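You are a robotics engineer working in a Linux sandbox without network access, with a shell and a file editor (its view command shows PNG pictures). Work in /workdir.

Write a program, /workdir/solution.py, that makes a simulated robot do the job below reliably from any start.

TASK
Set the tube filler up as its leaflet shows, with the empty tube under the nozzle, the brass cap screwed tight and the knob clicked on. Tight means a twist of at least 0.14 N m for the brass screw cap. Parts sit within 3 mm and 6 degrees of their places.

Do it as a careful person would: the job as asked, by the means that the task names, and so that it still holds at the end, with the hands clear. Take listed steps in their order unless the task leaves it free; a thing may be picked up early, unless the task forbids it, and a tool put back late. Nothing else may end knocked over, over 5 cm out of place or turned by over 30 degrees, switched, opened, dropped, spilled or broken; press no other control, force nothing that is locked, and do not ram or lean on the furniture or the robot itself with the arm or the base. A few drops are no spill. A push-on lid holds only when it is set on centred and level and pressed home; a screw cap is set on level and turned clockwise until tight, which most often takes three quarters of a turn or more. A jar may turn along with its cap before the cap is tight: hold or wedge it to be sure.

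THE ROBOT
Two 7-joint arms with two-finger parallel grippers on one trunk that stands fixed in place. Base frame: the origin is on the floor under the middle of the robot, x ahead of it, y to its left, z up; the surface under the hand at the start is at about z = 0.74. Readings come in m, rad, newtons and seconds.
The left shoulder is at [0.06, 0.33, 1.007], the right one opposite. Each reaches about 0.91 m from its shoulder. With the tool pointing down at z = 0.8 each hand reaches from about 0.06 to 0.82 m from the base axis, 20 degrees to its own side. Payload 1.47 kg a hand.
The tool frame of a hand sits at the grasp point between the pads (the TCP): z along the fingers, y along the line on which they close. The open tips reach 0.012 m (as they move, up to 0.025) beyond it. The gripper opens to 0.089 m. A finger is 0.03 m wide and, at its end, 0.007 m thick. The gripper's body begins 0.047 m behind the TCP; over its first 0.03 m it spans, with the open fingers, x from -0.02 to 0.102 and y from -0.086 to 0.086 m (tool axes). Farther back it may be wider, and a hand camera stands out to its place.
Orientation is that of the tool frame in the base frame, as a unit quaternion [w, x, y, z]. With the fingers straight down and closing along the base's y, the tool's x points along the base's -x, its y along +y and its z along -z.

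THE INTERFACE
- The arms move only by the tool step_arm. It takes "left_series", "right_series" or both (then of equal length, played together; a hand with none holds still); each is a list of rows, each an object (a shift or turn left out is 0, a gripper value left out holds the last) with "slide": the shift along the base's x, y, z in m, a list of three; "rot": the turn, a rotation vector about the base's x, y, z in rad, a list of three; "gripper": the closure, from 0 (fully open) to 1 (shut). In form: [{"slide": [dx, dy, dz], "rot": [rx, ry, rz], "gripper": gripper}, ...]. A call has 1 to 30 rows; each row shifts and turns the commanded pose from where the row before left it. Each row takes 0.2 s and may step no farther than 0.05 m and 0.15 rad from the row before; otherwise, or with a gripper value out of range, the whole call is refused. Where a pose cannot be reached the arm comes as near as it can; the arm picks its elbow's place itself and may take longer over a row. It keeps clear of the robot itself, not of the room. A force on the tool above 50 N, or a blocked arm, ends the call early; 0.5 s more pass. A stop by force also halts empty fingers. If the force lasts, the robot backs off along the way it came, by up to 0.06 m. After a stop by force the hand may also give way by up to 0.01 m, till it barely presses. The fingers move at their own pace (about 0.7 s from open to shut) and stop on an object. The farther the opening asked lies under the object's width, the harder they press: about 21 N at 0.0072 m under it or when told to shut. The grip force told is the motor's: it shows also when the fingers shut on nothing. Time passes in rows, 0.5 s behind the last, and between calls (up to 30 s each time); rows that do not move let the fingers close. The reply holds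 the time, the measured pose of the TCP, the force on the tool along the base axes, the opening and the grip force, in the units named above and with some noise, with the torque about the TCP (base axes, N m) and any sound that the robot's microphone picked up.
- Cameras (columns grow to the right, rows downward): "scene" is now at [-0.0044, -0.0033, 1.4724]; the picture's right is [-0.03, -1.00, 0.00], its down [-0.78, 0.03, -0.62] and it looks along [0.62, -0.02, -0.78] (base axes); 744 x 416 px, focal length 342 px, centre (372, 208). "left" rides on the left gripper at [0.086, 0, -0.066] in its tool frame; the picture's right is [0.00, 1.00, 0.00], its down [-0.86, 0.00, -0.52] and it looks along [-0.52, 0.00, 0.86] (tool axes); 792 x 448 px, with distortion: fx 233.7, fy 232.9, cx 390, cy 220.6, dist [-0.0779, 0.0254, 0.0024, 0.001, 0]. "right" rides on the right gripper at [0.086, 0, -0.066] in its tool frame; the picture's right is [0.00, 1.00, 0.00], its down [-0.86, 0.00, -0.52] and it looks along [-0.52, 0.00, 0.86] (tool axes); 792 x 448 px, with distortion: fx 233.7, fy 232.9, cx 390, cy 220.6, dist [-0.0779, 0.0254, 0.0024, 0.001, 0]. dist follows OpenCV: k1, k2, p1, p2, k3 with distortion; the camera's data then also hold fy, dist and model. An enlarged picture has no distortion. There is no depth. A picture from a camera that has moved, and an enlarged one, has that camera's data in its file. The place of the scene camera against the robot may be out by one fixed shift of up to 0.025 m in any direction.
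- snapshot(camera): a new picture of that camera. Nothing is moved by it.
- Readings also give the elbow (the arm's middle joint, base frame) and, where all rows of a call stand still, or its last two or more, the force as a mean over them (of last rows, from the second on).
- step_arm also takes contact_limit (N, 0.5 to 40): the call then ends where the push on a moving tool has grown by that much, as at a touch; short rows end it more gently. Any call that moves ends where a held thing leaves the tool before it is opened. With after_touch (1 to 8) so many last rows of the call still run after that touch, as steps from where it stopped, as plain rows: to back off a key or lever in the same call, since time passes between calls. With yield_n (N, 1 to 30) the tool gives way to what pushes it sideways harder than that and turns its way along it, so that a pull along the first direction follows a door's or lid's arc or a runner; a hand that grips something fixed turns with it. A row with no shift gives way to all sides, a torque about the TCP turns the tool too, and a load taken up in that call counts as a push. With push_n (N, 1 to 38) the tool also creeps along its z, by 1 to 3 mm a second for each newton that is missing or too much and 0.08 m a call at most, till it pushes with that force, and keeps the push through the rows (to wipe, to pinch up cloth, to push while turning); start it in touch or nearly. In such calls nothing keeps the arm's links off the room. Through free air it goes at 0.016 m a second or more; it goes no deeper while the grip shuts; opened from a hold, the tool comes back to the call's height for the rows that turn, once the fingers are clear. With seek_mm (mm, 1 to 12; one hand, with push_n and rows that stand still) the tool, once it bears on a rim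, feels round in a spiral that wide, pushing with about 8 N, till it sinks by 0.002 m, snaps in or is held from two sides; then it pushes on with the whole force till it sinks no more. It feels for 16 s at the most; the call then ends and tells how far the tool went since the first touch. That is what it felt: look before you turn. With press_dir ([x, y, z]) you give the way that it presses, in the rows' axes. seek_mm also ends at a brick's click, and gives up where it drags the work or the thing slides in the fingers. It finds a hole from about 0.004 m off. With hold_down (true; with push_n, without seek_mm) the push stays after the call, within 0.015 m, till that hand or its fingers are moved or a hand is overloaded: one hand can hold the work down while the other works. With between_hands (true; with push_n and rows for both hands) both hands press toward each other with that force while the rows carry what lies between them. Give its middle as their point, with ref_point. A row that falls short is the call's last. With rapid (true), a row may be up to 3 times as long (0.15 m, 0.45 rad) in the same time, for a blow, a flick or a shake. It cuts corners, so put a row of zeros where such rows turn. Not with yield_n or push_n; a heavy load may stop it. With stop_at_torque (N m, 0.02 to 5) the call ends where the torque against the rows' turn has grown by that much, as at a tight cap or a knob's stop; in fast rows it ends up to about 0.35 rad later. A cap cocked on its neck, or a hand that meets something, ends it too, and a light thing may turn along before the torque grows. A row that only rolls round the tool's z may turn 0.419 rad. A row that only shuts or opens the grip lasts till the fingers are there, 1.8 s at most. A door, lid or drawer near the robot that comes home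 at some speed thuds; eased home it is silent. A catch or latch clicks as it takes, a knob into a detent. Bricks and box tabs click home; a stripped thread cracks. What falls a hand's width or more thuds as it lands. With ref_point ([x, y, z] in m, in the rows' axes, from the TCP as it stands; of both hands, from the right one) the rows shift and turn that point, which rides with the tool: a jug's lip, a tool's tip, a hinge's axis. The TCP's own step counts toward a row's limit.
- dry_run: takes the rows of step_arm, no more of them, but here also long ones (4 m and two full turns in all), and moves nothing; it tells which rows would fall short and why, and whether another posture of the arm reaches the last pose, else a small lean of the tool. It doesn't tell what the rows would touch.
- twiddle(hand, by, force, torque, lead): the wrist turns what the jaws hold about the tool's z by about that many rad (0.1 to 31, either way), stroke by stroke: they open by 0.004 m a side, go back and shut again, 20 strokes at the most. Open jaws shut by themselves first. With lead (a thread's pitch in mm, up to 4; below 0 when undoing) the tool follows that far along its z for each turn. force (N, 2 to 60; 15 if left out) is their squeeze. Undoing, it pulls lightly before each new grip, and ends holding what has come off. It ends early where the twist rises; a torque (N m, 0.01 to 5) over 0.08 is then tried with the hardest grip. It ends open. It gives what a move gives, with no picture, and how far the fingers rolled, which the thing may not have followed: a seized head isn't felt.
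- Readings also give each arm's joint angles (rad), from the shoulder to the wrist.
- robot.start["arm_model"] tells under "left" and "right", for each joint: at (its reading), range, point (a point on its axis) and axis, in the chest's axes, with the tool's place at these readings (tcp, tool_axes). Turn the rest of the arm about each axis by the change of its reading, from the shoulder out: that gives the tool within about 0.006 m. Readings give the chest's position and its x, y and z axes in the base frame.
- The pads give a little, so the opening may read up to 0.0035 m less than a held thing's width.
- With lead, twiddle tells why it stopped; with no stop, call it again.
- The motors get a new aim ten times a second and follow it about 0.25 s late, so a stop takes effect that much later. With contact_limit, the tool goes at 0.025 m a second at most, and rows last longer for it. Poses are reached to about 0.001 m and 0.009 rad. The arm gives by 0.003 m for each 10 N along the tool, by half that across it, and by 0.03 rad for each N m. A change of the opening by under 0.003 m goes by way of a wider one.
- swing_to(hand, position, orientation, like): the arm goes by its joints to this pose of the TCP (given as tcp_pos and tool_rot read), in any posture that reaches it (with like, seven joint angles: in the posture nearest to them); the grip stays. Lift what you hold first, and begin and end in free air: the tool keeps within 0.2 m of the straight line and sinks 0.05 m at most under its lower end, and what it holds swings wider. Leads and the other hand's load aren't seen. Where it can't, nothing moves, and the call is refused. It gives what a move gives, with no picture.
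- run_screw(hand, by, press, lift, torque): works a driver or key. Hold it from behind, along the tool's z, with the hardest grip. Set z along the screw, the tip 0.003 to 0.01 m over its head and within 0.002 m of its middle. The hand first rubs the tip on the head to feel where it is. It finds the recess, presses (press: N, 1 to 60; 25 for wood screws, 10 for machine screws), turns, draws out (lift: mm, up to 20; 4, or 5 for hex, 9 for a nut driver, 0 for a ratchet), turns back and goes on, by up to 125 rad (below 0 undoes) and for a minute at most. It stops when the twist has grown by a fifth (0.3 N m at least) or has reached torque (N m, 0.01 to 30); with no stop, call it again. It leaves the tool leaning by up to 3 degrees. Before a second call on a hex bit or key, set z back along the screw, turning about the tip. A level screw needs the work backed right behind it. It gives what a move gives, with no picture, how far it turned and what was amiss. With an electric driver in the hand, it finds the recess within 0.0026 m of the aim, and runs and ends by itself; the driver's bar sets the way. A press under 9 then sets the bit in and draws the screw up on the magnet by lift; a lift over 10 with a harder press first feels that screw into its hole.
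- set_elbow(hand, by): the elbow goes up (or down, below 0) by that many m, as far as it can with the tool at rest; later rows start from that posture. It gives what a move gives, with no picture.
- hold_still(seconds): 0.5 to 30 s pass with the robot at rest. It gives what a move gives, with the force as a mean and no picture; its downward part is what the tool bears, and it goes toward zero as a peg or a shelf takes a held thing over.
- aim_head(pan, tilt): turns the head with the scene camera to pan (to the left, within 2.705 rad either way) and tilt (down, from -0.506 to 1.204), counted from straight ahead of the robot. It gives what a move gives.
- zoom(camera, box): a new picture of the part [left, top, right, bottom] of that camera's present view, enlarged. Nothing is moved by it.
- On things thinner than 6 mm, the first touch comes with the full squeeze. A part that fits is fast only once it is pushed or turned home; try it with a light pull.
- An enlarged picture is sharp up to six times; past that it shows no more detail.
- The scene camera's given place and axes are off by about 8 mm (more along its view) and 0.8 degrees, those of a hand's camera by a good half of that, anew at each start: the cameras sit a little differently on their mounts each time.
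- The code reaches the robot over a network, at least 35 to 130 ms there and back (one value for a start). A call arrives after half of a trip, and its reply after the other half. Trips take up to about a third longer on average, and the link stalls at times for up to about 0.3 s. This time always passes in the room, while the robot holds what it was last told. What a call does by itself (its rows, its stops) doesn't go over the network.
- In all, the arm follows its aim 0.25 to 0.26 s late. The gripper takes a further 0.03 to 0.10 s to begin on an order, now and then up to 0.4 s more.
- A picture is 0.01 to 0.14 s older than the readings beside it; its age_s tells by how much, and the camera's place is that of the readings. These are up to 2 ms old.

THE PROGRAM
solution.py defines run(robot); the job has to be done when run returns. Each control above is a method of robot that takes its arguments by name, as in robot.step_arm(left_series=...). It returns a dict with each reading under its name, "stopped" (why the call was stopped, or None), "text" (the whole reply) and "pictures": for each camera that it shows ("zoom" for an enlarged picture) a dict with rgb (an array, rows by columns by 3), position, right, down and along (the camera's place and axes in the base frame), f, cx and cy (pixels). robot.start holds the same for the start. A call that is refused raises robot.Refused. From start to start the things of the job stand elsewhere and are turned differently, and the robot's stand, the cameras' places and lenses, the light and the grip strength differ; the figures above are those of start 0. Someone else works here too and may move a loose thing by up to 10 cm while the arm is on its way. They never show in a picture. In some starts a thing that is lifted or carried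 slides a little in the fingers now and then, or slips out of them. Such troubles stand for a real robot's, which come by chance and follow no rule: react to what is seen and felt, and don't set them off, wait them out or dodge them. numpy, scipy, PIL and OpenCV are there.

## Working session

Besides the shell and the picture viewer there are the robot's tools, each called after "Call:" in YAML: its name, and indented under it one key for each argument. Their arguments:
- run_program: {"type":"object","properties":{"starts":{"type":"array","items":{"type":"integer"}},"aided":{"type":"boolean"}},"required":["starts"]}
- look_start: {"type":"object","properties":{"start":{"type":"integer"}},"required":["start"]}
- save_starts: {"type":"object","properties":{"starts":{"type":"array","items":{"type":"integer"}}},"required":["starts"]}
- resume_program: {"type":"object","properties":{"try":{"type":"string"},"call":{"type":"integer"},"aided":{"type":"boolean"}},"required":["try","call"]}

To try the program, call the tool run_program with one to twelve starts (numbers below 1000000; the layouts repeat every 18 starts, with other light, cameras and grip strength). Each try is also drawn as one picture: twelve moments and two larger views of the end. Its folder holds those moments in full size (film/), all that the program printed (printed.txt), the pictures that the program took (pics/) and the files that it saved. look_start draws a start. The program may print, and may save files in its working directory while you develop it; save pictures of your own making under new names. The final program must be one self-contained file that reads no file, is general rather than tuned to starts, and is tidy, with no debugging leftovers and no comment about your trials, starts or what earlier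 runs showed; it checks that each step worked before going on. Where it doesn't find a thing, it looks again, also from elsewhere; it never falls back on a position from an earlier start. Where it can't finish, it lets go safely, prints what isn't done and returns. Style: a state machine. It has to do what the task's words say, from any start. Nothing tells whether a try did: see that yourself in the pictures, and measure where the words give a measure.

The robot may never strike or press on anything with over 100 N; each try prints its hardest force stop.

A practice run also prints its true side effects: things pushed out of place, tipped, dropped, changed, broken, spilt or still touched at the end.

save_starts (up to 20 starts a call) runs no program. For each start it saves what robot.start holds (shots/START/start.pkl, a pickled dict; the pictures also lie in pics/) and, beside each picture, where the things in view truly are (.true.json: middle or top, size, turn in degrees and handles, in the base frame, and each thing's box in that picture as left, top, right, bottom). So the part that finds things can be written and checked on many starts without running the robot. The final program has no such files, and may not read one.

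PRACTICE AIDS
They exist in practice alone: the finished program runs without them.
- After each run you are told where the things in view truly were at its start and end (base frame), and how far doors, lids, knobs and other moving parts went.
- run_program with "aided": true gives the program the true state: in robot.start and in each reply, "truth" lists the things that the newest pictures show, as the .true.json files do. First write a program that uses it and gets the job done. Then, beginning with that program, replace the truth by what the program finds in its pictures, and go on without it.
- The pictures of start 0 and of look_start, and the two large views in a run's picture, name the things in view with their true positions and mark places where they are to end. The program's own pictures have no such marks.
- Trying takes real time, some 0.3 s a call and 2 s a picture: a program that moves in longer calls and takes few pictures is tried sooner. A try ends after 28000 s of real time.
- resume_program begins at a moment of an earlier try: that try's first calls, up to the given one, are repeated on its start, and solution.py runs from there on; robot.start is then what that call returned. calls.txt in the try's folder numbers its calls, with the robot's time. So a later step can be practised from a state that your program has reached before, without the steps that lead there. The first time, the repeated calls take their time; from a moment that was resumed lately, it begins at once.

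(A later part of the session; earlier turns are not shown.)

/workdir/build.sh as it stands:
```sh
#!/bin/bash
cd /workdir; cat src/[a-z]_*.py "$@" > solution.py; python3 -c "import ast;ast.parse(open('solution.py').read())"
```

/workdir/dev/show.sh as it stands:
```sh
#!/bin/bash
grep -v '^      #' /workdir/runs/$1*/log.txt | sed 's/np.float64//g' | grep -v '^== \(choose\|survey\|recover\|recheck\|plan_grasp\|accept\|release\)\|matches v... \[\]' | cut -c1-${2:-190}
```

```bash
cd /workdir; diff -r src dev/src_046 && echo same; dev/show.sh 046_start93 200 | grep -v "changes\|matches\|locate\|calibrat" | sed -n '/examine yoke/,$p' | cut -c1-190
```

```text
same
== examine yoke #157 t=376.2 cpu=119
   confirm v029 0.8 [633.97 278.11 752.  ] tilt 0.0 az 0 believed [633.6  276.17 752.  ] tilt 0.0 az -0
== take yoke #163 t=386.5 cpu=120
   reached yoke left kind () lean 0.00 yaw 1.58 merit 14.6 [634.01 278.77 751.51] tilt 0.0 az 0 0.81 held [ 0.    0.   17.12]
   DROP yoke [624.47 225.61 887.52] tilt 0.5 az 0 6
== look_for yoke #176 t=410.8 cpu=120
== study yoke #177 t=410.8 cpu=122
   recognise ['v033', 'v034'] [0.89, 0.78] [639.75 202.22 750.32] tilt 10.4 az 31 believed [651.5 203.2 740. ] tilt 0.0 az 62
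== make_room yoke #189 t=437.0 cpu=125
   push ('left', array([640.37, 202.6 , 785.78]), array([686.08, 149.58, 785.78]), array([ 45.71, -53.02,   0.  ]), array([ 0.,  0., -1.]), 'top', (0.0), (16.7))
== push_free yoke #189 t=437.0 cpu=131
== study yoke #206 t=482.5 cpu=131
   recognise ['v035', 'v036'] [0.85, 0.8] [687.13 154.56 747.24] tilt 6.8 az 3 believed [684.86 149.9  750.32] tilt 10.4 az 31
== take yoke #216 t=500.6 cpu=133
   reached yoke left kind ('left', (0.24), (0.004), (0.0024), 0.008, 1.5707963267948966) lean 0.17 yaw 2.50 merit 4.4 [687.28 154.5  747.05] tilt 6.8 az 3 0.81 held [ 7.05  0.   24.6 ]
== carry yoke #228 t=523.2 cpu=133
   sight v038 0.79 held [ 6.78 -0.06 24.51] slid [ 0.08 -0.07 -0.01] pose [583.28 100.03 874.84] tilt 0.2 az -1 stack [-0.01  0.   -0.  ]
== insert yoke #233 t=529.9 cpu=133
   lower True height -0.7 [-0.08 -0.74]
   placed v039 True 0.76 [-0.1  -0.61 -0.48] tilt 0.3
== examine brass nozzle #244 t=550.9 cpu=134
   confirm v041 None None believed [526.3  191.02 740.  ] tilt 0.0 az 0
== study brass nozzle #255 t=578.9 cpu=140
   recognise ['v043', 'v044'] [0.83, 0.85] [529.33 205.39 741.41] tilt 26.0 az -90 believed [526.19 191.28 740.  ] tilt 0.0 az 0
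== take brass nozzle #264 t=595.4 cpu=170
   reached brass nozzle left kind ('left', (-0.45), (0.029), (0.01), 0, 0) lean 0.00 yaw -1.56 merit 14.1 [529.01 205.39 742.12] tilt 26.0 az -90 0.61 held [12.69  0.   38.63]
   DROP brass nozzle [528.95 205.19 854.05] tilt 26.0 az -89 4
== look_for brass nozzle #283 t=659.5 cpu=171
== study brass nozzle #284 t=659.5 cpu=172
   recognise ['v048', 'v049'] [0.92, 0.75] [515.24 209.36 742.25] tilt 48.5 az 154 believed [512.64 201.93 742.25] tilt 48.5 az 138
== take brass nozzle #294 t=684.8 cpu=176
   reached brass nozzle left kind ('left', (-0.62), (0.029), (0.005), 0.008, 0) lean 0.41 yaw 3.11 merit 9.3 [515.65 209.97 742.48] tilt 48.5 az 154 0.61 held [24.96  0.   41.08]
== carry brass nozzle #305 t=707.5 cpu=176
   sight v051 0.66 held [25.35 -0.18 40.28] slid [ 0.39 -0.17  0.03] pose [585.17  99.29 871.3 ] tilt 0.4 az 60 stack [ 0.41 -0.23 -0.  ]
== insert brass nozzle #310 t=721.5 cpu=177
   lower True height 0.1 [-0.04 -0.08]
   placed v052 True 0.69 [ 0.28 -0.1   0.25] tilt 0.1
== examine steel barrel #320 t=739.5 cpu=177
   confirm v054 None None believed [ 683.46 -114.01  740.  ] tilt 0.0 az 0
== examine steel barrel #328 t=758.2 cpu=178
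   confirm v056 0.66 [721.07 -51.79 740.  ] tilt 0.0 az 0 believed [719.35 -52.12 740.  ] tilt 0.0 az 0
== take steel barrel #333 t=771.9 cpu=181
   reached steel barrel right kind () lean 0.15 yaw -0.26 merit 7.6 [720.9  -51.97 739.83] tilt 0.0 az 0 0.82 held [ 5.38 -0.   47.  ]
   DROP steel barrel [717.43 -26.99 888.81] tilt 19.8 az 130
== look_for steel barrel #351 t=802.5 cpu=181
== study steel barrel #352 t=802.5 cpu=186
   recognise ['v060', 'v061'] [0.62, 0.74] [710.98 -67.34 740.  ] tilt 0.0 az 0 believed [708.6  -67.17 802.  ] tilt 180.0 az 180
== take steel barrel #363 t=828.0 cpu=189
   reached steel barrel right kind ('right', (0.0), (0.036000000000000004), (0.012), 0, 0) lean 0.00 yaw -2.36 merit 19.3 [711.21 -66.69 739.73] tilt 0.0 az 0 0.77 held [ 0.   0.  47.4]
== carry steel barrel #374 t=850.0 cpu=189
   sight v063 0.73 held [-0.19  0.22 46.97] slid [-0.33 -0.02 -0.  ] pose [584.32 100.03 888.23] tilt 0.1 az 15 stack [ 0.37  0.11 -0.  ]
== insert steel barrel #379 t=856.0 cpu=190
   lower True height -0.2 [0.23 0.81]
   placed v064 True 0.4 [0.81 0.85 0.44] tilt 0.3
== examine piston #390 t=874.5 cpu=190
   confirm v066 0.73 [717.7   46.36 740.  ] tilt 0.0 az 0 believed [714.99  46.27 740.  ] tilt 0.0 az 0
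== take piston #396 t=890.8 cpu=195
   reached piston left kind () lean 0.15 yaw -2.88 merit 11.7 [717.49  46.97 740.15] tilt 0.0 az 0 0.76 held [-10.46   0.    81.28]
   DROP piston [658.74  46.97 886.91] tilt 2.6 az -4 7
== look_for piston #410 t=917.9 cpu=196
== study piston #411 t=917.9 cpu=200
   recognise ['v070', 'v071'] [0.67, 0.68] [698.3   54.05 760.92] tilt 96.1 az -13 believed [685.59 106.11 761.77] tilt 101.3 az -59
== take piston #423 t=948.6 cpu=207
   reached piston right kind ('right', (1.98), (0.045), (0.0), 0, 0) lean 0.39 yaw 2.80 merit -3.5 [698.35  54.05 760.65] tilt 96.1 az -13 0.69 held [-41.26  -0.     7.11]
== carry piston #439 t=990.7 cpu=208
== put_aside piston #439 t=990.7 cpu=208
   sight v073 0.45 held [-42.05   0.03   6.77] slid [-0.56 -0.05  0.08] pose [329.92 -23.87 793.69] tilt 101.3 az -60 stack [0. 0. 0.]
== study piston #451 t=1038.1 cpu=210
   recognise ['v075', 'v076'] [0.56, 0.66] [330.84 -24.19 761.77] tilt 101.3 az -61 believed [330.1  -24.65 761.26] tilt 101.4 az -60
== take piston #461 t=1060.7 cpu=219
   reached piston right kind ('right', (-0.72), (0.07), (0.0), -0.008, 0) lean 1.05 yaw -1.07 merit -14.5 [330.87 -23.65 761.57] tilt 101.3 az -61 0.61 held [38.05  0.   77.78]
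== carry piston #472 t=1088.2 cpu=219
   sight v078 0.61 held [29.22  0.35 84.79] slid [-9.07  0.78  7.14] pose [594.71  94.76 940.48] tilt 7.8 az 150 stack [ 0.68  0.61 -0.  ]
   sight v079 0.63 held [29.21  0.5  84.83] slid [-9.08  0.93  7.18] pose [583.92 100.82 940.53] tilt 0.3 az -30 stack [ 0.58  0.9  -0.  ]
== insert piston #480 t=1100.6 cpu=222
   lower True height -0.5 [-0.63 -0.55]
   placed v080 True 0.42 [ 0.07  0.64 -0.25] tilt 0.2
== examine brass screw cap #492 t=1123.2 cpu=222
   confirm v082 0.75 [406.31 157.41 740.  ] tilt 0.0 az 0 believed [406.71 157.7  740.  ] tilt 0.0 az 0
== take brass screw cap #497 t=1132.7 cpu=223
   reached brass screw cap left kind () lean 0.00 yaw 1.31 merit 13.8 [406.57 157.23 739.98] tilt 0.0 az 0 0.74 held [ 0.   0.  24.5]
   DROP brass screw cap [444.13 127.14 833.62] tilt 18.7 az 59
== look_for brass screw cap #513 t=1159.0 cpu=223
== study brass screw cap #514 t=1159.0 cpu=224
   recognise ['v086', 'v087'] [0.69, 0.8] [442.84 124.79 740.  ] tilt 0.0 az 0 believed [442.43 125.5  740.  ] tilt 0.0 az 0
== take brass screw cap #525 t=1182.6 cpu=225
   reached brass screw cap left kind ('left', (0.0), (0.0075), (0.005), 0, 0) lean 0.00 yaw 1.31 merit 18.6 [442.67 124.45 739.84] tilt 0.0 az 0 0.74 held [ 0.   0.  24.5]
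== carry brass screw cap #536 t=1204.0 cpu=225
   sight v089 0.65 held [-0.5  -0.01 24.16] slid [-0.54  0.01 -0.  ] pose [584.84 100.35 969.65] tilt 0.5 az -30 stack [-0.4   0.62  0.  ]
== insert brass screw cap #541 t=1210.4 cpu=226
   lower True height -0.4 [0.18 0.17]
   placed v090 True 0.76 [-0.94  0.29  0.7 ] tilt 0.0
== tighten brass screw cap #552 t=1231.2 cpu=226
   reached steel barrel right kind () lean 1.47 yaw 1.30 merit -33.4 [583.92 100.21 862.  ] tilt 0.0 az -0 None held [29.85  0.   15.4 ]
   reached brass screw cap left kind () lean 0.00 yaw 1.30 merit 14.8 [583.92 100.21 918.7 ] tilt 0.0 az -0 None held [ 0.   0.  24.5]
   twiddle keys [('stopped', None), ('clock', 1294.3), ('fingers rolled', 4.992), ('strokes', 4)]
   twiddle keys [('stopped', None), ('clock', 1313.2), ('fingers rolled', 4.992), ('strokes', 3)]
   twiddle keys [('stopped', 'the twist at the wrist rose to the torque asked for'), ('clock', 1337.1), ('fingers rolled', 2.339), ('strokes', 3)]
   twiddle keys [('stopped', 'the twist at the wrist rose to the torque asked for'), ('clock', 1348.7), ('fingers rolled', 0.035), ('strokes', 2)]
== examine palm knob #584 t=1375.2 cpu=228
   confirm v093 0.78 [566.89 -38.58 740.  ] tilt 0.0 az 0 believed [564.01 -37.27 740.  ] tilt 0.0 az 0
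== take palm knob #590 t=1388.3 cpu=229
   reached palm knob left kind () lean 0.00 yaw 1.05 merit 14.5 [567.01 -38.44 739.66] tilt 0.0 az 0 0.71 held [ 0.    0.   29.83]
   DROP palm knob [581.17  73.77 982.84] tilt 1.2 az 24 11
== look_for palm knob #603 t=1414.4 cpu=229
== study palm knob #604 t=1414.4 cpu=233
   recognise ['v097', 'v098'] None None believed [808.6  104.43 749.5 ] tilt 59.7 az -165
== look_for palm knob #614 t=1440.1 cpu=259
== study palm knob #614 t=1440.1 cpu=259
   recognise ['v099', 'v100'] None None believed [537.55 -37.52 740.  ] tilt 0.0 az 0
== look_for palm knob #629 t=1501.9 cpu=264
== study palm knob #629 t=1501.9 cpu=264
   recognise ['v101', 'v102'] None None believed [691.99  44.16 740.  ] tilt 0.0 az 0
== look_for palm knob #644 t=1541.0 cpu=266
== study palm knob #644 t=1541.0 cpu=266
   recognise ['v103', 'v104'] [0.82, 0.8] [579.24  76.8  928.82] tilt 0.0 az 0 believed [577.75  76.46 929.04] tilt 0.0 az 0
== take palm knob #652 t=1564.2 cpu=267
   reached palm knob left kind ('left', (0.0), (0.013000000000000001), (0.0075), 0, 0) lean 0.00 yaw 1.31 merit 16.8 [579.69  76.95 928.48] tilt 0.0 az 0 0.75 held [ 0.    0.   29.83]
== carry palm knob #663 t=1585.1 cpu=267
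   sight v106 0.74 held [ 0.06 -0.03 30.32] slid [-0.03 -0.12  0.  ] pose [583.56 100.02 968.88] tilt 0.2 az 15 stack [0.63 0.04 0.  ]
== insert palm knob #668 t=1589.4 cpu=268
   lower True height -0.5 [0.63 0.27]
== press_on palm knob #670 t=1593.8 cpu=268
   placed v107 True 0.82 [ 0.85  0.29 -0.68] tilt 0.1
== finish None #676 t=1604.4 cpu=268
END 1604.4 267.847512127 {'brass screw cap': '[583.92 100.21 914.14] tilt 0.0 az -0'} {'setbacks': 11}
```

```bash
cd /workdir; for r in runs/046_start9[3-8] runs/040_start6[3-8]; do echo $r; grep DROP $r/log.txt | awk '{printf "   %s\n",$0}' | cut -c1-90; done 2>/dev/null | head -60; grep -n -i "thud\|heard" runs/046_start93/log.txt | cut -c1-230
```

```text
runs/046_start93
      DROP tube socket [583.92 100.21 803.16] tilt 0.0 az -60 17
      DROP empty tube [551.84 272.06 812.06] tilt 2.1 az 0 3
      DROP yoke [624.47 225.61 887.52] tilt 0.5 az 0 6
      DROP brass nozzle [528.95 205.19 854.05] tilt 26.0 az -89 4
      DROP steel barrel [717.43 -26.99 888.81] tilt 19.8 az 130
      DROP piston [658.74  46.97 886.91] tilt 2.6 az -4 7
      DROP brass screw cap [444.13 127.14 833.62] tilt 18.7 az 59
      DROP palm knob [581.17  73.77 982.84] tilt 1.2 az 24 11
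runs/046_start94
      DROP tube socket [585.54  -1.98 806.92] tilt 1.3 az 12 6
      DROP empty tube [533.85   6.69 860.23] tilt 1.5 az -28 13
      DROP yoke [546.25  64.9  938.28] tilt 56.3 az -101
      DROP brass nozzle [579.78 279.98 810.33] tilt 33.0 az -83
      DROP steel barrel [569.96 256.87 788.02] tilt 0.9 az 159 9
      DROP piston [ 562.04 -163.98  779.72] tilt 0.0 az -0 1
      DROP brass screw cap [534.01   0.06 969.  ] tilt 0.0 az 30 14
      DROP palm knob [401.79  35.07 779.48] tilt 0.0 az 0 0
runs/046_start95
      DROP tube socket [489.24 -31.5  843.58] tilt 19.6 az -28
      DROP empty tube [533.76   8.49 872.45] tilt 1.8 az -29 11
      DROP yoke [583.6  178.85 790.15] tilt 0.1 az 0 0
      DROP brass nozzle [647.21  67.14 827.04] tilt 131.6 az -157
      DROP steel barrel [557.88 -16.78 899.48] tilt 1.1 az 1 9
      DROP piston [358.48 -86.22 786.59] tilt 9.4 az -120 5
      DROP brass screw cap [ 529.15 -123.13  885.66] tilt 29.6 az 122
      DROP palm knob [457.57  56.82 921.42] tilt 5.8 az 93 7
runs/046_start96
      DROP tube socket [583.97 -49.84 809.25] tilt 0.0 az 15 9
      DROP empty tube [553.17 125.36 812.07] tilt 3.0 az 2 3
      DROP yoke [630.82 109.06 857.94] tilt 0.5 az 0 4
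      DROP steel barrel [ 497.77 -117.2   839.39] tilt 39.9 az 165
      DROP piston [ 638.6  -249.54  786.96] tilt 0.0 az -0 2
      DROP brass screw cap [660.64 -75.76 960.94] tilt 0.5 az 1 8
      DROP palm knob [552.76   4.   971.2 ] tilt 6.4 az 34 9
runs/046_start97
      DROP tube socket [446.72  24.45 843.76] tilt 53.5 az 133
      DROP empty tube [527.36  76.16 892.74] tilt 10.1 az 92 8
      DROP yoke [534.    0.2 876. ] tilt 0.0 az -0 12
      DROP brass nozzle [596.57  20.93 885.6 ] tilt 0.9 az 17 7
      DROP steel barrel [ 501.16 -139.91  854.07] tilt 46.0 az -12
      DROP piston [500.86 -78.87 931.04] tilt 5.9 az -80 9
      DROP brass screw cap [621.57 -91.29 780.32] tilt 0.0 az 0 1
      DROP palm knob [372.77 -16.53 779.73] tilt 0.0 az -0 0
runs/046_start98
      DROP tube socket [695.16 216.48 789.94] tilt 0.1 az -2 3
      DROP empty tube [580.6   63.44 851.2 ] tilt 6.0 az 59 6
      DROP yoke [584.   -49.87 876.  ] tilt 0.0 az -0 12
      DROP brass nozzle [428.93 -98.63 782.02] tilt 2.6 az 12 4
      DROP steel barrel [ 657.15 -255.62  826.99] tilt 0.2 az 2 4
      DROP piston [583.98 -49.88 954.98] tilt 0.0 az 0 10
      DROP brass screw cap [511.6  -56.59 881.48] tilt 34.3 az -162
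runs/040_start63
      DROP tube socket [595.26 159.62 843.23] tilt 24.0 az -36
      DROP empty tube [489.44 151.12 783.25] tilt 0.0 az -0 1
      DROP yoke [543.45 -27.27 902.28] tilt 0.5 az 0 10
      DROP brass nozzle [634.33  17.78 854.12] tilt 36.6 az 59
      DROP steel barrel [ 449.98 -183.02  779.44] tilt 0.0 az 0 0
      DROP piston [615.96 -83.59 823.94] tilt 28.6 az -54
      DROP brass screw cap [467.35  -6.13 900.39] tilt 49.8 az 135
176:      #172 402.6 step_arm l n9  [603.3 147.8 920.7] F [0.7, 0.5, -0.9] gap 0.0596 0.1 q [ 0.4  1.7 -0.2  1.1 -1.1] ['heard: thud']
291:      #277 647.6 step_arm l n7  [535.  177.7 940.5] F [-0.6, 0.5, 0.1] gap 0.0636 0.0 q [0.6 2.  0.  1.  1.8] ['heard: thud']
366:      #345 790.7 step_arm r n1  [705.8 -15.6 933.2] F [0.5, -0.1, 0.7] gap 0.0582 0.1 q [ 0.2  1.  -0.6  1.2 -2.1] ['heard: thud']
433:      #405 907.1 step_arm l n10  [ 620.5   59.9 1041.5] F [-0.8, 0.0, -0.4] gap 0.0237 0.1 q [ 0.5  1.3 -0.4  1.4  0.9] ['heard: thud']
544:      #509 1150.5 step_arm l n1  [447.1 132.1 857.2] F [0.6, 0.2, 0.1] gap 0.0678 0.0 q [ 0.8  2.3  0.3  0.9 -1.7] ['heard: thud']
718:      #670 1593.8 step_arm l n9 {'contact_limit': 5} [585.1 100.8 970.8] F [-0.4, -0.2, -0.4] gap 0.0355 27.5 q [ 0.7  1.6 -0.3  1.2 -1. ] ['heard: snap', 'stopped in row 9 (left hand): the force on the tool changed by as much
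```

```bash
cd /workdir; ./build.sh; wc -l solution.py; awk 'length>120' solution.py | head; grep -n -i -E "trace|debug|DROP|open\(|pickle|imwrite|truth|start [0-9]|trial|earlier run" solution.py | head -40; python -c "import ast;ast.parse(open('solution.py').read())"; python -m pyflakes solution.py 2>&1 | head
```

```text
2275 solution.py
1217:    def placing(self, hand, part, held, goal, drop, any_turn):
1218:        """The best (merit, pose of the part) for lowering it by drop onto the goal; or None."""
1229:            high = None if q is None else arm.solve(shifted(tool, UP * drop))
1232:            room = min(room, self.clearance(cloud, shifted(tool, UP * drop / 2), part.width + 0.012),
1234:            eye = compose(tool, HAND_CAMERA)[0] + UP * drop
1235:            unseen = hidden(placed(part.core, pose) + UP * drop, eye, POSTS, self.where[BASE], 3 * MM).mean()
1942:        """Where the part may have dropped into something: its place on the filler, or a hole of the rack."""
2084:        drop = min(levels - part.lowest(pose), key=abs)
2085:        level = abs(drop) < 1.5 * MM
2087:        return settle(views, part, shifted(pose, UP * drop * level),
2112:        drops = -UP * np.arange(-6, 20)[:, None] * MM
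2114:            slid = shifted(pose, drops[scores(view, part, pose, drops, 1.5 * MM, others).argmax()])
python3.13: No module named pyflakes
```

```bash
cd /workdir; sed -n 1,140p solution.py
```

```text
"""Sets the tube filler up as its leaflet shows.

The order is: socket, tube, yoke, nozzle, barrel, piston, screw cap, knob. Things are found by
matching their outlines to the edges in the pictures, and the cameras are calibrated on the
filler's base. A state machine (Job) takes each part from finding it to checking it in its place.
A pose is a pair (position, rotation matrix) in the base frame; shapes are given in mm.
"""
from collections import Counter
from dataclasses import dataclass, field
from functools import lru_cache
from itertools import product

import cv2
import numpy as np
from scipy import ndimage
from scipy.spatial import cKDTree
from scipy.spatial.transform import Rotation

MM = 1e-3
UP = np.array([0.0, 0.0, 1.0])
TABLE_Z = 0.74
WORK_AREA = (0.22, 0.90), (-0.50, 0.56)
MAPPED_WIDTH = 0.62
SIDE = {"left": 1, "right": -1}
WRIST = 0.247
FOREARM_RADIUS = 0.11
FULL_GAP = 0.089
HOVER = 16 * MM
SQUEEZE = 9 * MM
CAP_TORQUE = 0.22
THREAD_PITCH_MM = 2.0


# ---------------------------------------------------------------- geometry

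def turn(vector):
    return cv2.Rodrigues(np.asarray(vector, float))[0]


def spin(angle):
    return turn(UP * angle)


def rotvec(matrix):
    return Rotation.from_matrix(matrix).as_rotvec()


def unit(v):
    v = np.asarray(v, float)
    return v / (np.linalg.norm(v, axis=-1, keepdims=True) + 1e-12)


def length(v):
    return float(np.linalg.norm(v))


def ramp(x, zero, one):
    return np.clip((x - zero) / (one - zero), 0, 1)


def compose(a, b):
    return a[0] + a[1] @ b[0], a[1] @ b[1]


def invert(a):
    return -a[1].T @ a[0], a[1].T


def shifted(pose, by):
    return pose[0] + by, pose[1]


def turned(pose, by, pivot):
    return pivot + turn(by) @ (pose[0] - pivot), turn(by) @ pose[1]


def between(a, b, t):
    return a[0] + (b[0] - a[0]) * t, a[1] @ turn(rotvec(a[1].T @ b[1]) * t)


def placed(points, pose):
    return points @ pose[1].T + pose[0]


def angle_between(a, b):
    return float(np.arccos(np.clip(a @ b, -1, 1)))


def tilt_of(pose):
    return angle_between(pose[1][:, 2], UP)


def yaw_of(matrix):
    return float(np.arctan2(matrix[1, 0], matrix[0, 0]))


def wrap(angle):
    return (angle + np.pi) % (2 * np.pi) - np.pi


DOWN = np.diag([-1.0, 1.0, -1.0])
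HAND_CAMERA = np.array([0.086, 0.0, -0.066]), turn([0, -0.5463, 0]) @ spin(np.pi / 2)


class Lathe:
    """A turned solid: its outline (r, z) from the foot up, and further circles on its faces.

    The outline's corners listed in faint show no usable edge."""

    def __init__(self, outline, marks=(), at=(0, 0), faint=()):
        self.r, self.z = np.array(outline, float).T * MM
        self.z = self.z + np.arange(len(self.z)) * 1e-9
        self.circles = np.array([c for i, c in enumerate(outline) if i not in faint] + list(marks)) * MM
        self.at = np.array([at[0], at[1], 0]) * MM
        self.low = self.at + (-self.r.max(), -self.r.max(), self.z[0])
        self.high = self.at + (self.r.max(), self.r.max(), self.z[-1])

    def inside(self, points, grow):
        p = points - self.at
        radii = [np.interp(p[..., 2] + s * grow, self.z, self.r, left=-1, right=-1) for s in (1, -1)]
        radius = np.minimum(*radii) if grow < 0 else np.maximum(*radii)
        return np.hypot(p[..., 0], p[..., 1]) < radius + grow

    def edges(self, eye, n):
        """Points and tangents of the circles, and of the contour as seen from eye."""
        eye = eye - self.at
        a = np.arange(n) * 2 * np.pi / n
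        ring = np.c_[np.cos(a), np.sin(a), 0 * a]
        points, tangents, valid = [], [], []
        for r, z in self.circles:
            every = 1 if r > 8 * MM else 2
            points.append(r * ring[::every] + UP * z)
            tangents.append(np.cross(UP, ring[::every]))
            valid.append(np.ones(len(points[-1]), bool))
        for r0, z0, r1, z1 in zip(self.r, self.z, self.r[1:], self.z[1:]):
            count = int(min(z1 - z0, 0.06) / 0.1 * n)
            c = (r0 + (r1 - r0) / (z1 - z0) * (eye[2] - z0)) / max(np.hypot(eye[0], eye[1]), 1e-6)
            for s in (1, -1) if count else ():
                b = np.arctan2(eye[1], eye[0]) + s * np.arccos(np.clip(c, -1, 1))
                p0, p1 = (np.array([r * np.cos(b), r * np.sin(b), z]) for r, z in ((r0, z0), (r1, z1)))
```

```bash
cd /workdir; grep -n "#" solution.py | head -150; grep -n "print(" solution.py
```

```text
34:# ---------------------------------------------------------------- geometry
239:# ---------------------------------------------------------------- the kit
348:# ---------------------------------------------------------------- seeing
528:        tint = np.maximum(tint, 0.7)  # a thing this near upsets the camera's exposure
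662:# ---------------------------------------------------------------- moving
925:# ---------------------------------------------------------------- planning
1428:# ---------------------------------------------------------------- the job
1493:    # ---- states: getting ready
1534:    # ---- states: finding and taking a part
1692:    # ---- states: fitting a part
1815:    # ---- states: ending
1842:    # ---- seeing things
2148:    # ---- moving things
1484:                print(f"{state.__name__}: {trouble}")
1835:                print(f"clearing the {hand} hand: {trouble}")
1837:        print("Not done:", ", ".join(undone + ["tightening the cap"] * (not self.cap_tight)))
1840:        print("Done: all parts are fitted, the cap is tight and the knob is clicked on.")
```

Call:
run_program:
  starts: [200,201,202,203,204,205,206,207,208,209,210,211]
  aided: false

```text
start 200: the program ran to its end; ended at 654 s after 293 calls; force stops 0; side effects: none; picture: runs/047_start200/film.png
truly, at the start (base frame, m): tube socket middle [0.729, -0.102, 0.761], turned -151.0 degrees; empty paint tube middle [0.539, 0.202, 0.785], turned -90.0 degrees; yoke middle [0.634, 0.178, 0.756], turned -90.0 degrees; brass nozzle middle [0.377, 0.0, 0.76], turned 47.0 degrees; steel barrel middle [0.635, -0.153, 0.771], turned 179.0 degrees; piston middle [0.459, -0.231, 0.781], turned 167.0 degrees; brass screw cap middle [0.718, -0.014, 0.747], turned 180.0 degrees; palm knob middle [0.585, -0.251, 0.752], turned -24.0 degrees
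truly, at the end (base frame, m): tube socket middle [0.584, -0.001, 0.775], turned -121.0 degrees; empty paint tube middle [0.584, -0.001, 0.8], turned -105.0 degrees; yoke middle [0.584, 0.001, 0.852], turned -90.0 degrees; brass nozzle middle [0.584, 0.001, 0.85], turned 106.0 degrees; steel barrel middle [0.583, 0.001, 0.893], turned 170.0 degrees; piston middle [0.584, 0.001, 0.912], turned -179.0 degrees; brass screw cap middle [0.583, 0.001, 0.922], turned 173.0 degrees; palm knob middle [0.584, 0.001, 0.953], turned -9.0 degrees; brass-gear roll middle [0.577, -0.38, 0.774], turned -90.0 degrees
Done: all parts are fitted, the cap is tight and the knob is clicked on.

start 201: the program ran to its end; ended at 1060 s after 456 calls; force stops 0; side effects: none; picture: runs/047_start201/film.png
truly, at the start (base frame, m): tube socket middle [0.566, 0.389, 0.761], turned -135.0 degrees; empty paint tube middle [0.539, 0.302, 0.785], turned -90.0 degrees; yoke middle [0.634, 0.278, 0.756], turned -90.0 degrees; brass nozzle middle [0.529, 0.196, 0.76], turned 23.0 degrees; steel barrel middle [0.687, -0.115, 0.771], turned 162.0 degrees; piston middle [0.718, 0.046, 0.781], turned -114.0 degrees; brass screw cap middle [0.406, 0.157, 0.747], turned -130.0 degrees; palm knob middle [0.567, -0.039, 0.752], turned -14.0 degrees; brass-gear roll middle [0.577, -0.28, 0.774], turned -90.0 degrees; two-gear roll middle [0.649, -0.275, 0.774], turned -90.0 degrees; black-gear roll middle [0.721, -0.272, 0.774], turned -90.0 degrees
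truly, at the end (base frame, m): tube socket middle [0.584, 0.1, 0.775], turned 153.0 degrees; empty paint tube middle [0.584, 0.101, 0.8], turned -90.0 degrees; yoke middle [0.584, 0.1, 0.852], turned -90.0 degrees; brass nozzle middle [0.584, 0.1, 0.85], turned 27.0 degrees; steel barrel middle [0.584, 0.099, 0.893], turned 130.0 degrees; piston middle [0.584, 0.099, 0.912], turned -108.0 degrees; brass screw cap middle [0.584, 0.099, 0.921], turned -132.0 degrees; palm knob middle [0.584, 0.099, 0.953], turned 16.0 degrees; bearing comb middle [0.599, -0.64, 0.759], turned -90.0 degrees
take: the brass nozzle is not between the fingers
take: something is in the way at the brass nozzle
take: the steel barrel slipped out of the right hand
take: the piston slipped out of the left hand
Done: all parts are fitted, the cap is tight and the knob is clicked on.

start 202: the program ran to its end; ended at 888 s after 394 calls; force stops 0; side effects: none; picture: runs/047_start202/film.png
truly, at the start (base frame, m): tube socket middle [0.675, -0.051, 0.761], turned -168.0 degrees; empty paint tube middle [0.489, 0.202, 0.785], turned -90.0 degrees; yoke middle [0.584, 0.178, 0.756], turned -90.0 degrees; brass nozzle middle [0.556, 0.301, 0.76], turned 129.0 degrees; steel barrel middle [0.639, 0.048, 0.771], turned -70.0 degrees; piston middle [0.562, -0.164, 0.781], turned -33.0 degrees; brass screw cap middle [0.386, -0.119, 0.747], turned 42.0 degrees; palm knob middle [0.401, 0.035, 0.752], turned 74.0 degrees; brass-gear roll middle [0.527, -0.38, 0.774], turned -90.0 degrees; two-gear roll middle [0.599, -0.375, 0.774], turned -90.0 degrees; black-gear roll middle [0.671, -0.372, 0.774], turned -90.0 degrees
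truly, at the end (base frame, m): tube socket middle [0.534, 0.0, 0.775], turned 163.0 degrees; empty paint tube middle [0.534, 0.0, 0.8], turned -116.0 degrees; yoke middle [0.534, 0.001, 0.852], turned -90.0 degrees; brass nozzle middle [0.533, 0.001, 0.85], turned 99.0 degrees; steel barrel middle [0.534, 0.002, 0.893], turned -79.0 degrees; piston middle [0.534, 0.001, 0.912], turned 14.0 degrees; brass screw cap middle [0.534, 0.002, 0.922], turned 64.0 degrees; palm knob middle [0.534, 0.001, 0.953], turned 36.0 degrees; brass-gear roll middle [0.527, -0.38, 0.774], turned -90.0 degrees; two-gear roll middle [0.599, -0.375, 0.774], turned -90.0 degrees; bearing comb middle [0.549, -0.74, 0.759], turned -90.0 degrees
carry: the brass nozzle slipped out of the left hand
carry: the brass nozzle slipped out of the left hand
take: the brass screw cap slipped out of the left hand
Done: all parts are fitted, the cap is tight and the knob is clicked on.

start 203: the program ran to its end; ended at 663 s after 306 calls; force stops 0; side effects: none; picture: runs/047_start203/film.png
truly, at the start (base frame, m): tube socket middle [0.441, -0.054, 0.761], turned 140.0 degrees; empty paint tube middle [0.489, 0.202, 0.785], turned -90.0 degrees; yoke middle [0.584, 0.178, 0.756], turned -90.0 degrees; brass nozzle middle [0.686, 0.129, 0.76], turned 64.0 degrees; steel barrel middle [0.653, -0.114, 0.771], turned 170.0 degrees; piston middle [0.368, -0.121, 0.781], turned 91.0 degrees; brass screw cap middle [0.533, -0.179, 0.747], turned 64.0 degrees; palm knob middle [0.436, 0.077, 0.752], turned -81.0 degrees; brass-gear roll middle [0.527, -0.38, 0.774], turned -90.0 degrees
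truly, at the end (base frame, m): tube socket middle [0.534, 0.0, 0.775], turned 143.0 degrees; empty paint tube middle [0.534, 0.0, 0.8], turned -115.0 degrees; yoke middle [0.534, 0.0, 0.852], turned -90.0 degrees; brass nozzle middle [0.534, 0.001, 0.85], turned 62.0 degrees; steel barrel middle [0.534, 0.001, 0.893], turned 166.0 degrees; piston middle [0.534, 0.001, 0.912], turned 135.0 degrees; brass screw cap middle [0.534, 0.001, 0.921], turned 105.0 degrees; palm knob middle [0.534, 0.001, 0.953], turned -112.0 degrees; brass-gear roll middle [0.527, -0.38, 0.774], turned -90.0 degrees; two-gear roll middle [0.599, -0.375, 0.774], turned -90.0 degrees; bearing comb middle [0.549, -0.74, 0.759], turned -90.0 degrees
Done: all parts are fitted, the cap is tight and the knob is clicked on.

start 204: the program ran to its end; ended at 708 s after 325 calls; force stops 0; side effects: none; picture: runs/047_start204/film.png
truly, at the start (base frame, m): tube socket middle [0.724, 0.066, 0.761], turned -47.0 degrees; empty paint tube middle [0.539, 0.152, 0.785], turned -90.0 degrees; yoke middle [0.634, 0.128, 0.756], turned -90.0 degrees; brass nozzle middle [0.42, -0.019, 0.76], turned -166.0 degrees; steel barrel middle [0.42, -0.132, 0.771], turned 119.0 degrees; piston middle [0.639, -0.249, 0.781], turned -172.0 degrees; brass screw cap middle [0.711, -0.069, 0.747], turned 138.0 degrees; palm knob middle [0.495, 0.022, 0.752], turned 80.0 degrees
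truly, at the end (base frame, m): tube socket middle [0.584, -0.049, 0.775], turned -31.0 degrees; empty paint tube middle [0.585, -0.049, 0.8], turned -88.0 degrees; yoke middle [0.585, -0.049, 0.852], turned -90.0 degrees; brass nozzle middle [0.585, -0.05, 0.85], turned 162.0 degrees; steel barrel middle [0.584, -0.05, 0.893], turned 114.0 degrees; piston middle [0.585, -0.049, 0.912], turned -156.0 degrees; brass screw cap middle [0.584, -0.05, 0.922], turned 137.0 degrees; palm knob middle [0.585, -0.049, 0.953], turned 94.0 degrees; brass-gear roll middle [0.577, -0.43, 0.774], turned -90.0 degrees
Done: all parts are fitted, the cap is tight and the knob is clicked on.

start 205: the program ran to its end; ended at 692 s after 319 calls; force stops 0; side effects: none; picture: runs/047_start205/film.png
truly, at the start (base frame, m): tube socket middle [0.413, 0.114, 0.761], turned -170.0 degrees; empty paint tube middle [0.489, 0.202, 0.785], turned -90.0 degrees; yoke middle [0.584, 0.178, 0.756], turned -90.0 degrees; brass nozzle middle [0.626, 0.029, 0.76], turned 140.0 degrees; steel barrel middle [0.542, -0.217, 0.771], turned 46.0 degrees; piston middle [0.445, -0.168, 0.781], turned -85.0 degrees; brass screw cap middle [0.622, -0.091, 0.747], turned -11.0 degrees; palm knob middle [0.373, -0.017, 0.752], turned -125.0 degrees; brass-gear roll middle [0.527, -0.38, 0.774], turned -90.0 degrees; two-gear roll middle [0.599, -0.375, 0.774], turned -90.0 degrees; black-gear roll middle [0.671, -0.372, 0.774], turned -90.0 degrees; leaflet middle [0.805, 0.087, 0.873], turned -93.0 degrees
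truly, at the end (base frame, m): tube socket middle [0.534, 0.0, 0.775], turned 127.0 degrees; empty paint tube middle [0.534, 0.001, 0.8], turned -118.0 degrees; yoke middle [0.534, 0.001, 0.852], turned -90.0 degrees; brass nozzle middle [0.534, 0.001, 0.85], turned -144.0 degrees; steel barrel middle [0.534, 0.0, 0.893], turned 56.0 degrees; piston middle [0.535, 0.0, 0.912], turned -71.0 degrees; brass screw cap middle [0.534, 0.0, 0.922], turned -14.0 degrees; palm knob middle [0.535, 0.0, 0.953], turned -140.0 degrees; brass-gear roll middle [0.527, -0.38, 0.774], turned -90.0 degrees; two-gear roll middle [0.599, -0.375, 0.774], turned -90.0 degrees; bearing comb middle [0.549, -0.74, 0.759], turned -90.0 degrees
Done: all parts are fitted, the cap is tight and the knob is clicked on.

start 206: the program ran to its end; ended at 729 s after 336 calls; force stops 0; side effects: none; picture: runs/047_start206/film.png
truly, at the start (base frame, m): tube socket middle [0.7, 0.242, 0.761], turned 21.0 degrees; empty paint tube middle [0.539, 0.152, 0.785], turned -90.0 degrees; yoke middle [0.634, 0.128, 0.756], turned -90.0 degrees; brass nozzle middle [0.378, -0.107, 0.76], turned 78.0 degrees; steel barrel middle [0.661, -0.285, 0.771], turned -134.0 degrees; piston middle [0.688, -0.086, 0.781], turned -65.0 degrees; brass screw cap middle [0.432, -0.004, 0.747], turned -170.0 degrees; palm knob middle [0.754, -0.115, 0.752], turned -109.0 degrees; brass-gear roll middle [0.577, -0.43, 0.774], turned -90.0 degrees; two-gear roll middle [0.649, -0.425, 0.774], turned -90.0 degrees
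truly, at the end (base frame, m): tube socket middle [0.585, -0.05, 0.775], turned -24.0 degrees; empty paint tube middle [0.585, -0.049, 0.8], turned -89.0 degrees; yoke middle [0.584, -0.05, 0.852], turned -90.0 degrees; brass nozzle middle [0.583, -0.05, 0.85], turned 122.0 degrees; steel barrel middle [0.584, -0.049, 0.893], turned -127.0 degrees; piston middle [0.583, -0.049, 0.912], turned -65.0 degrees; brass screw cap middle [0.584, -0.049, 0.921], turned -159.0 degrees; palm knob middle [0.583, -0.049, 0.953], turned -109.0 degrees; brass-gear roll middle [0.577, -0.43, 0.774], turned -90.0 degrees
Done: all parts are fitted, the cap is tight and the knob is clicked on.

start 207: the program ran to its end; ended at 781 s after 358 calls; force stops 0; side effects: none; picture: runs/047_start207/film.png
truly, at the start (base frame, m): tube socket middle [0.611, 0.235, 0.761], turned 87.0 degrees; empty paint tube middle [0.489, 0.152, 0.785], turned -90.0 degrees; yoke middle [0.584, 0.128, 0.756], turned -90.0 degrees; brass nozzle middle [0.677, 0.019, 0.76], turned -51.0 degrees; steel barrel middle [0.45, -0.183, 0.771], turned 7.0 degrees; piston middle [0.659, -0.111, 0.781], turned 2.0 degrees; brass screw cap middle [0.445, 0.005, 0.747], turned -83.0 degrees; palm knob middle [0.355, -0.239, 0.752], turned 30.0 degrees; brass-gear roll middle [0.527, -0.43, 0.774], turned -90.0 degrees; two-gear roll middle [0.599, -0.425, 0.774], turned -90.0 degrees
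truly, at the end (base frame, m): tube socket middle [0.534, -0.05, 0.775], turned 41.0 degrees; empty paint tube middle [0.535, -0.049, 0.8], turned -84.0 degrees; yoke middle [0.534, -0.05, 0.852], turned -90.0 degrees; brass nozzle middle [0.534, -0.05, 0.85], turned -41.0 degrees; steel barrel middle [0.534, -0.05, 0.893], turned 10.0 degrees; piston middle [0.534, -0.05, 0.912], turned -3.0 degrees; brass screw cap middle [0.534, -0.05, 0.921], turned -73.0 degrees; palm knob middle [0.534, -0.05, 0.953], turned 74.0 degrees; brass-gear roll middle [0.527, -0.43, 0.774], turned -90.0 degrees; two-gear roll middle [0.599, -0.425, 0.774], turned -90.0 degrees
take: the steel barrel is not between the fingers
take: the brass screw cap slipped out of the right hand
Done: all parts are fitted, the cap is tight and the knob is clicked on.

start 208: the program ran to its end; ended at 638 s after 288 calls; force stops 0; side effects: none; picture: runs/047_start208/film.png
truly, at the start (base frame, m): tube socket middle [0.661, 0.092, 0.761], turned -138.0 degrees; empty paint tube middle [0.489, 0.152, 0.785], turned -90.0 degrees; yoke middle [0.584, 0.128, 0.756], turned -90.0 degrees; brass nozzle middle [0.452, 0.254, 0.76], turned -28.0 degrees; steel barrel middle [0.425, 0.093, 0.771], turned -132.0 degrees; piston middle [0.407, -0.073, 0.781], turned -126.0 degrees; brass screw cap middle [0.466, -0.291, 0.747], turned -164.0 degrees; palm knob middle [0.677, -0.068, 0.752], turned -157.0 degrees; brass-gear roll middle [0.527, -0.43, 0.774], turned -90.0 degrees; two-gear roll middle [0.599, -0.425, 0.774], turned -90.0 degrees
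truly, at the end (base frame, m): tube socket middle [0.533, -0.05, 0.775], turned -153.0 degrees; empty paint tube middle [0.533, -0.05, 0.8], turned -104.0 degrees; yoke middle [0.534, -0.049, 0.852], turned -90.0 degrees; brass nozzle middle [0.534, -0.049, 0.85], turned 168.0 degrees; steel barrel middle [0.534, -0.048, 0.893], turned -169.0 degrees; piston middle [0.534, -0.049, 0.912], turned -110.0 degrees; brass screw cap middle [0.534, -0.048, 0.922], turned -140.0 degrees; palm knob middle [0.534, -0.049, 0.953], turned -156.0 degrees; brass-gear roll middle [0.527, -0.43, 0.774], turned -90.0 degrees; two-gear roll middle [0.599, -0.425, 0.774], turned -90.0 degrees
Done: all parts are fitted, the cap is tight and the knob is clicked on.

start 209: the program ran to its end; ended at 646 s after 289 calls; force stops 0; side effects: none; picture: runs/047_start209/film.png
truly, at the start (base frame, m): tube socket middle [0.73, 0.005, 0.761], turned -94.0 degrees; empty paint tube middle [0.489, 0.202, 0.785], turned -90.0 degrees; yoke middle [0.584, 0.178, 0.756], turned -90.0 degrees; brass nozzle middle [0.465, 0.047, 0.76], turned -140.0 degrees; steel barrel middle [0.676, -0.211, 0.771], turned 98.0 degrees; piston middle [0.683, -0.095, 0.781], turned 180.0 degrees; brass screw cap middle [0.649, 0.038, 0.747], turned 77.0 degrees; palm knob middle [0.491, -0.188, 0.752], turned 112.0 degrees
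truly, at the end (base frame, m): tube socket middle [0.534, 0.0, 0.775], turned -33.0 degrees; empty paint tube middle [0.535, 0.001, 0.8], turned -118.0 degrees; yoke middle [0.534, 0.0, 0.852], turned -90.0 degrees; brass nozzle middle [0.534, 0.001, 0.85], turned 160.0 degrees; steel barrel middle [0.534, 0.001, 0.893], turned 110.0 degrees; brass screw cap middle [0.534, 0.001, 0.922], turned 74.0 degrees; palm knob middle [0.535, 0.001, 0.953], turned 156.0 degrees; brass-gear roll middle [0.527, -0.38, 0.774], turned -90.0 degrees; two-gear roll middle [0.599, -0.375, 0.774], turned -90.0 degrees; bearing comb middle [0.549, -0.74, 0.759], turned -90.0 degrees
Done: all parts are fitted, the cap is tight and the knob is clicked on.

start 210: the program ran to its end; ended at 641 s after 299 calls; force stops 0; side effects: none; picture: runs/047_start210/film.png
truly, at the start (base frame, m): tube socket middle [0.689, 0.153, 0.761], turned 14.0 degrees; empty paint tube middle [0.489, 0.102, 0.785], turned -90.0 degrees; yoke middle [0.584, 0.078, 0.756], turned -90.0 degrees; brass nozzle middle [0.593, -0.091, 0.76], turned -72.0 degrees; steel barrel middle [0.642, -0.204, 0.771], turned 130.0 degrees; piston middle [0.666, -0.05, 0.781], turned -20.0 degrees; brass screw cap middle [0.41, -0.063, 0.747], turned 14.0 degrees; palm knob middle [0.49, -0.23, 0.752], turned 175.0 degrees; brass-gear roll middle [0.527, -0.48, 0.774], turned -90.0 degrees; two-gear roll middle [0.599, -0.475, 0.774], turned -90.0 degrees
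truly, at the end (base frame, m): tube socket middle [0.534, -0.1, 0.775], turned 0.0 degrees; empty paint tube middle [0.534, -0.1, 0.8], turned -108.0 degrees; yoke middle [0.534, -0.1, 0.852], turned -90.0 degrees; brass nozzle middle [0.534, -0.1, 0.85], turned -163.0 degrees; steel barrel middle [0.535, -0.1, 0.893], turned 124.0 degrees; piston middle [0.534, -0.1, 0.912], turned -20.0 degrees; brass screw cap middle [0.535, -0.1, 0.921], turned 23.0 degrees; palm knob middle [0.534, -0.1, 0.953], turned -155.0 degrees; brass-gear roll middle [0.527, -0.48, 0.774], turned -90.0 degrees; two-gear roll middle [0.599, -0.475, 0.774], turned -90.0 degrees
Done: all parts are fitted, the cap is tight and the knob is clicked on.

start 211: the program ran to its end; ended at 686 s after 303 calls; force stops 0; side effects: none; picture: runs/047_start211/film.png
truly, at the start (base frame, m): tube socket middle [0.697, 0.149, 0.761], turned -30.0 degrees; empty paint tube middle [0.489, 0.202, 0.785], turned -90.0 degrees; yoke middle [0.584, 0.178, 0.756], turned -90.0 degrees; brass nozzle middle [0.348, 0.014, 0.76], turned -136.0 degrees; steel barrel middle [0.632, -0.124, 0.771], turned 179.0 degrees; piston middle [0.434, 0.019, 0.781], turned -62.0 degrees; brass screw cap middle [0.454, -0.209, 0.747], turned 31.0 degrees; palm knob middle [0.655, -0.019, 0.752], turned -60.0 degrees
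truly, at the end (base frame, m): tube socket middle [0.534, 0.0, 0.775], turned -74.0 degrees; empty paint tube middle [0.534, 0.0, 0.8], turned -87.0 degrees; yoke middle [0.534, 0.0, 0.852], turned -90.0 degrees; brass nozzle middle [0.534, -0.001, 0.85], turned 169.0 degrees; steel barrel middle [0.534, -0.001, 0.893], turned 167.0 degrees; piston middle [0.534, -0.001, 0.912], turned -48.0 degrees; brass screw cap middle [0.534, -0.001, 0.921], turned 51.0 degrees; palm knob middle [0.534, -0.001, 0.953], turned -60.0 degrees; brass-gear roll middle [0.527, -0.38, 0.774], turned -90.0 degrees; two-gear roll middle [0.599, -0.375, 0.774], turned -90.0 degrees; bearing comb middle [0.549, -0.74, 0.759], turned -90.0 degrees
Done: all parts are fitted, the cap is tight and the knob is clicked on.
```

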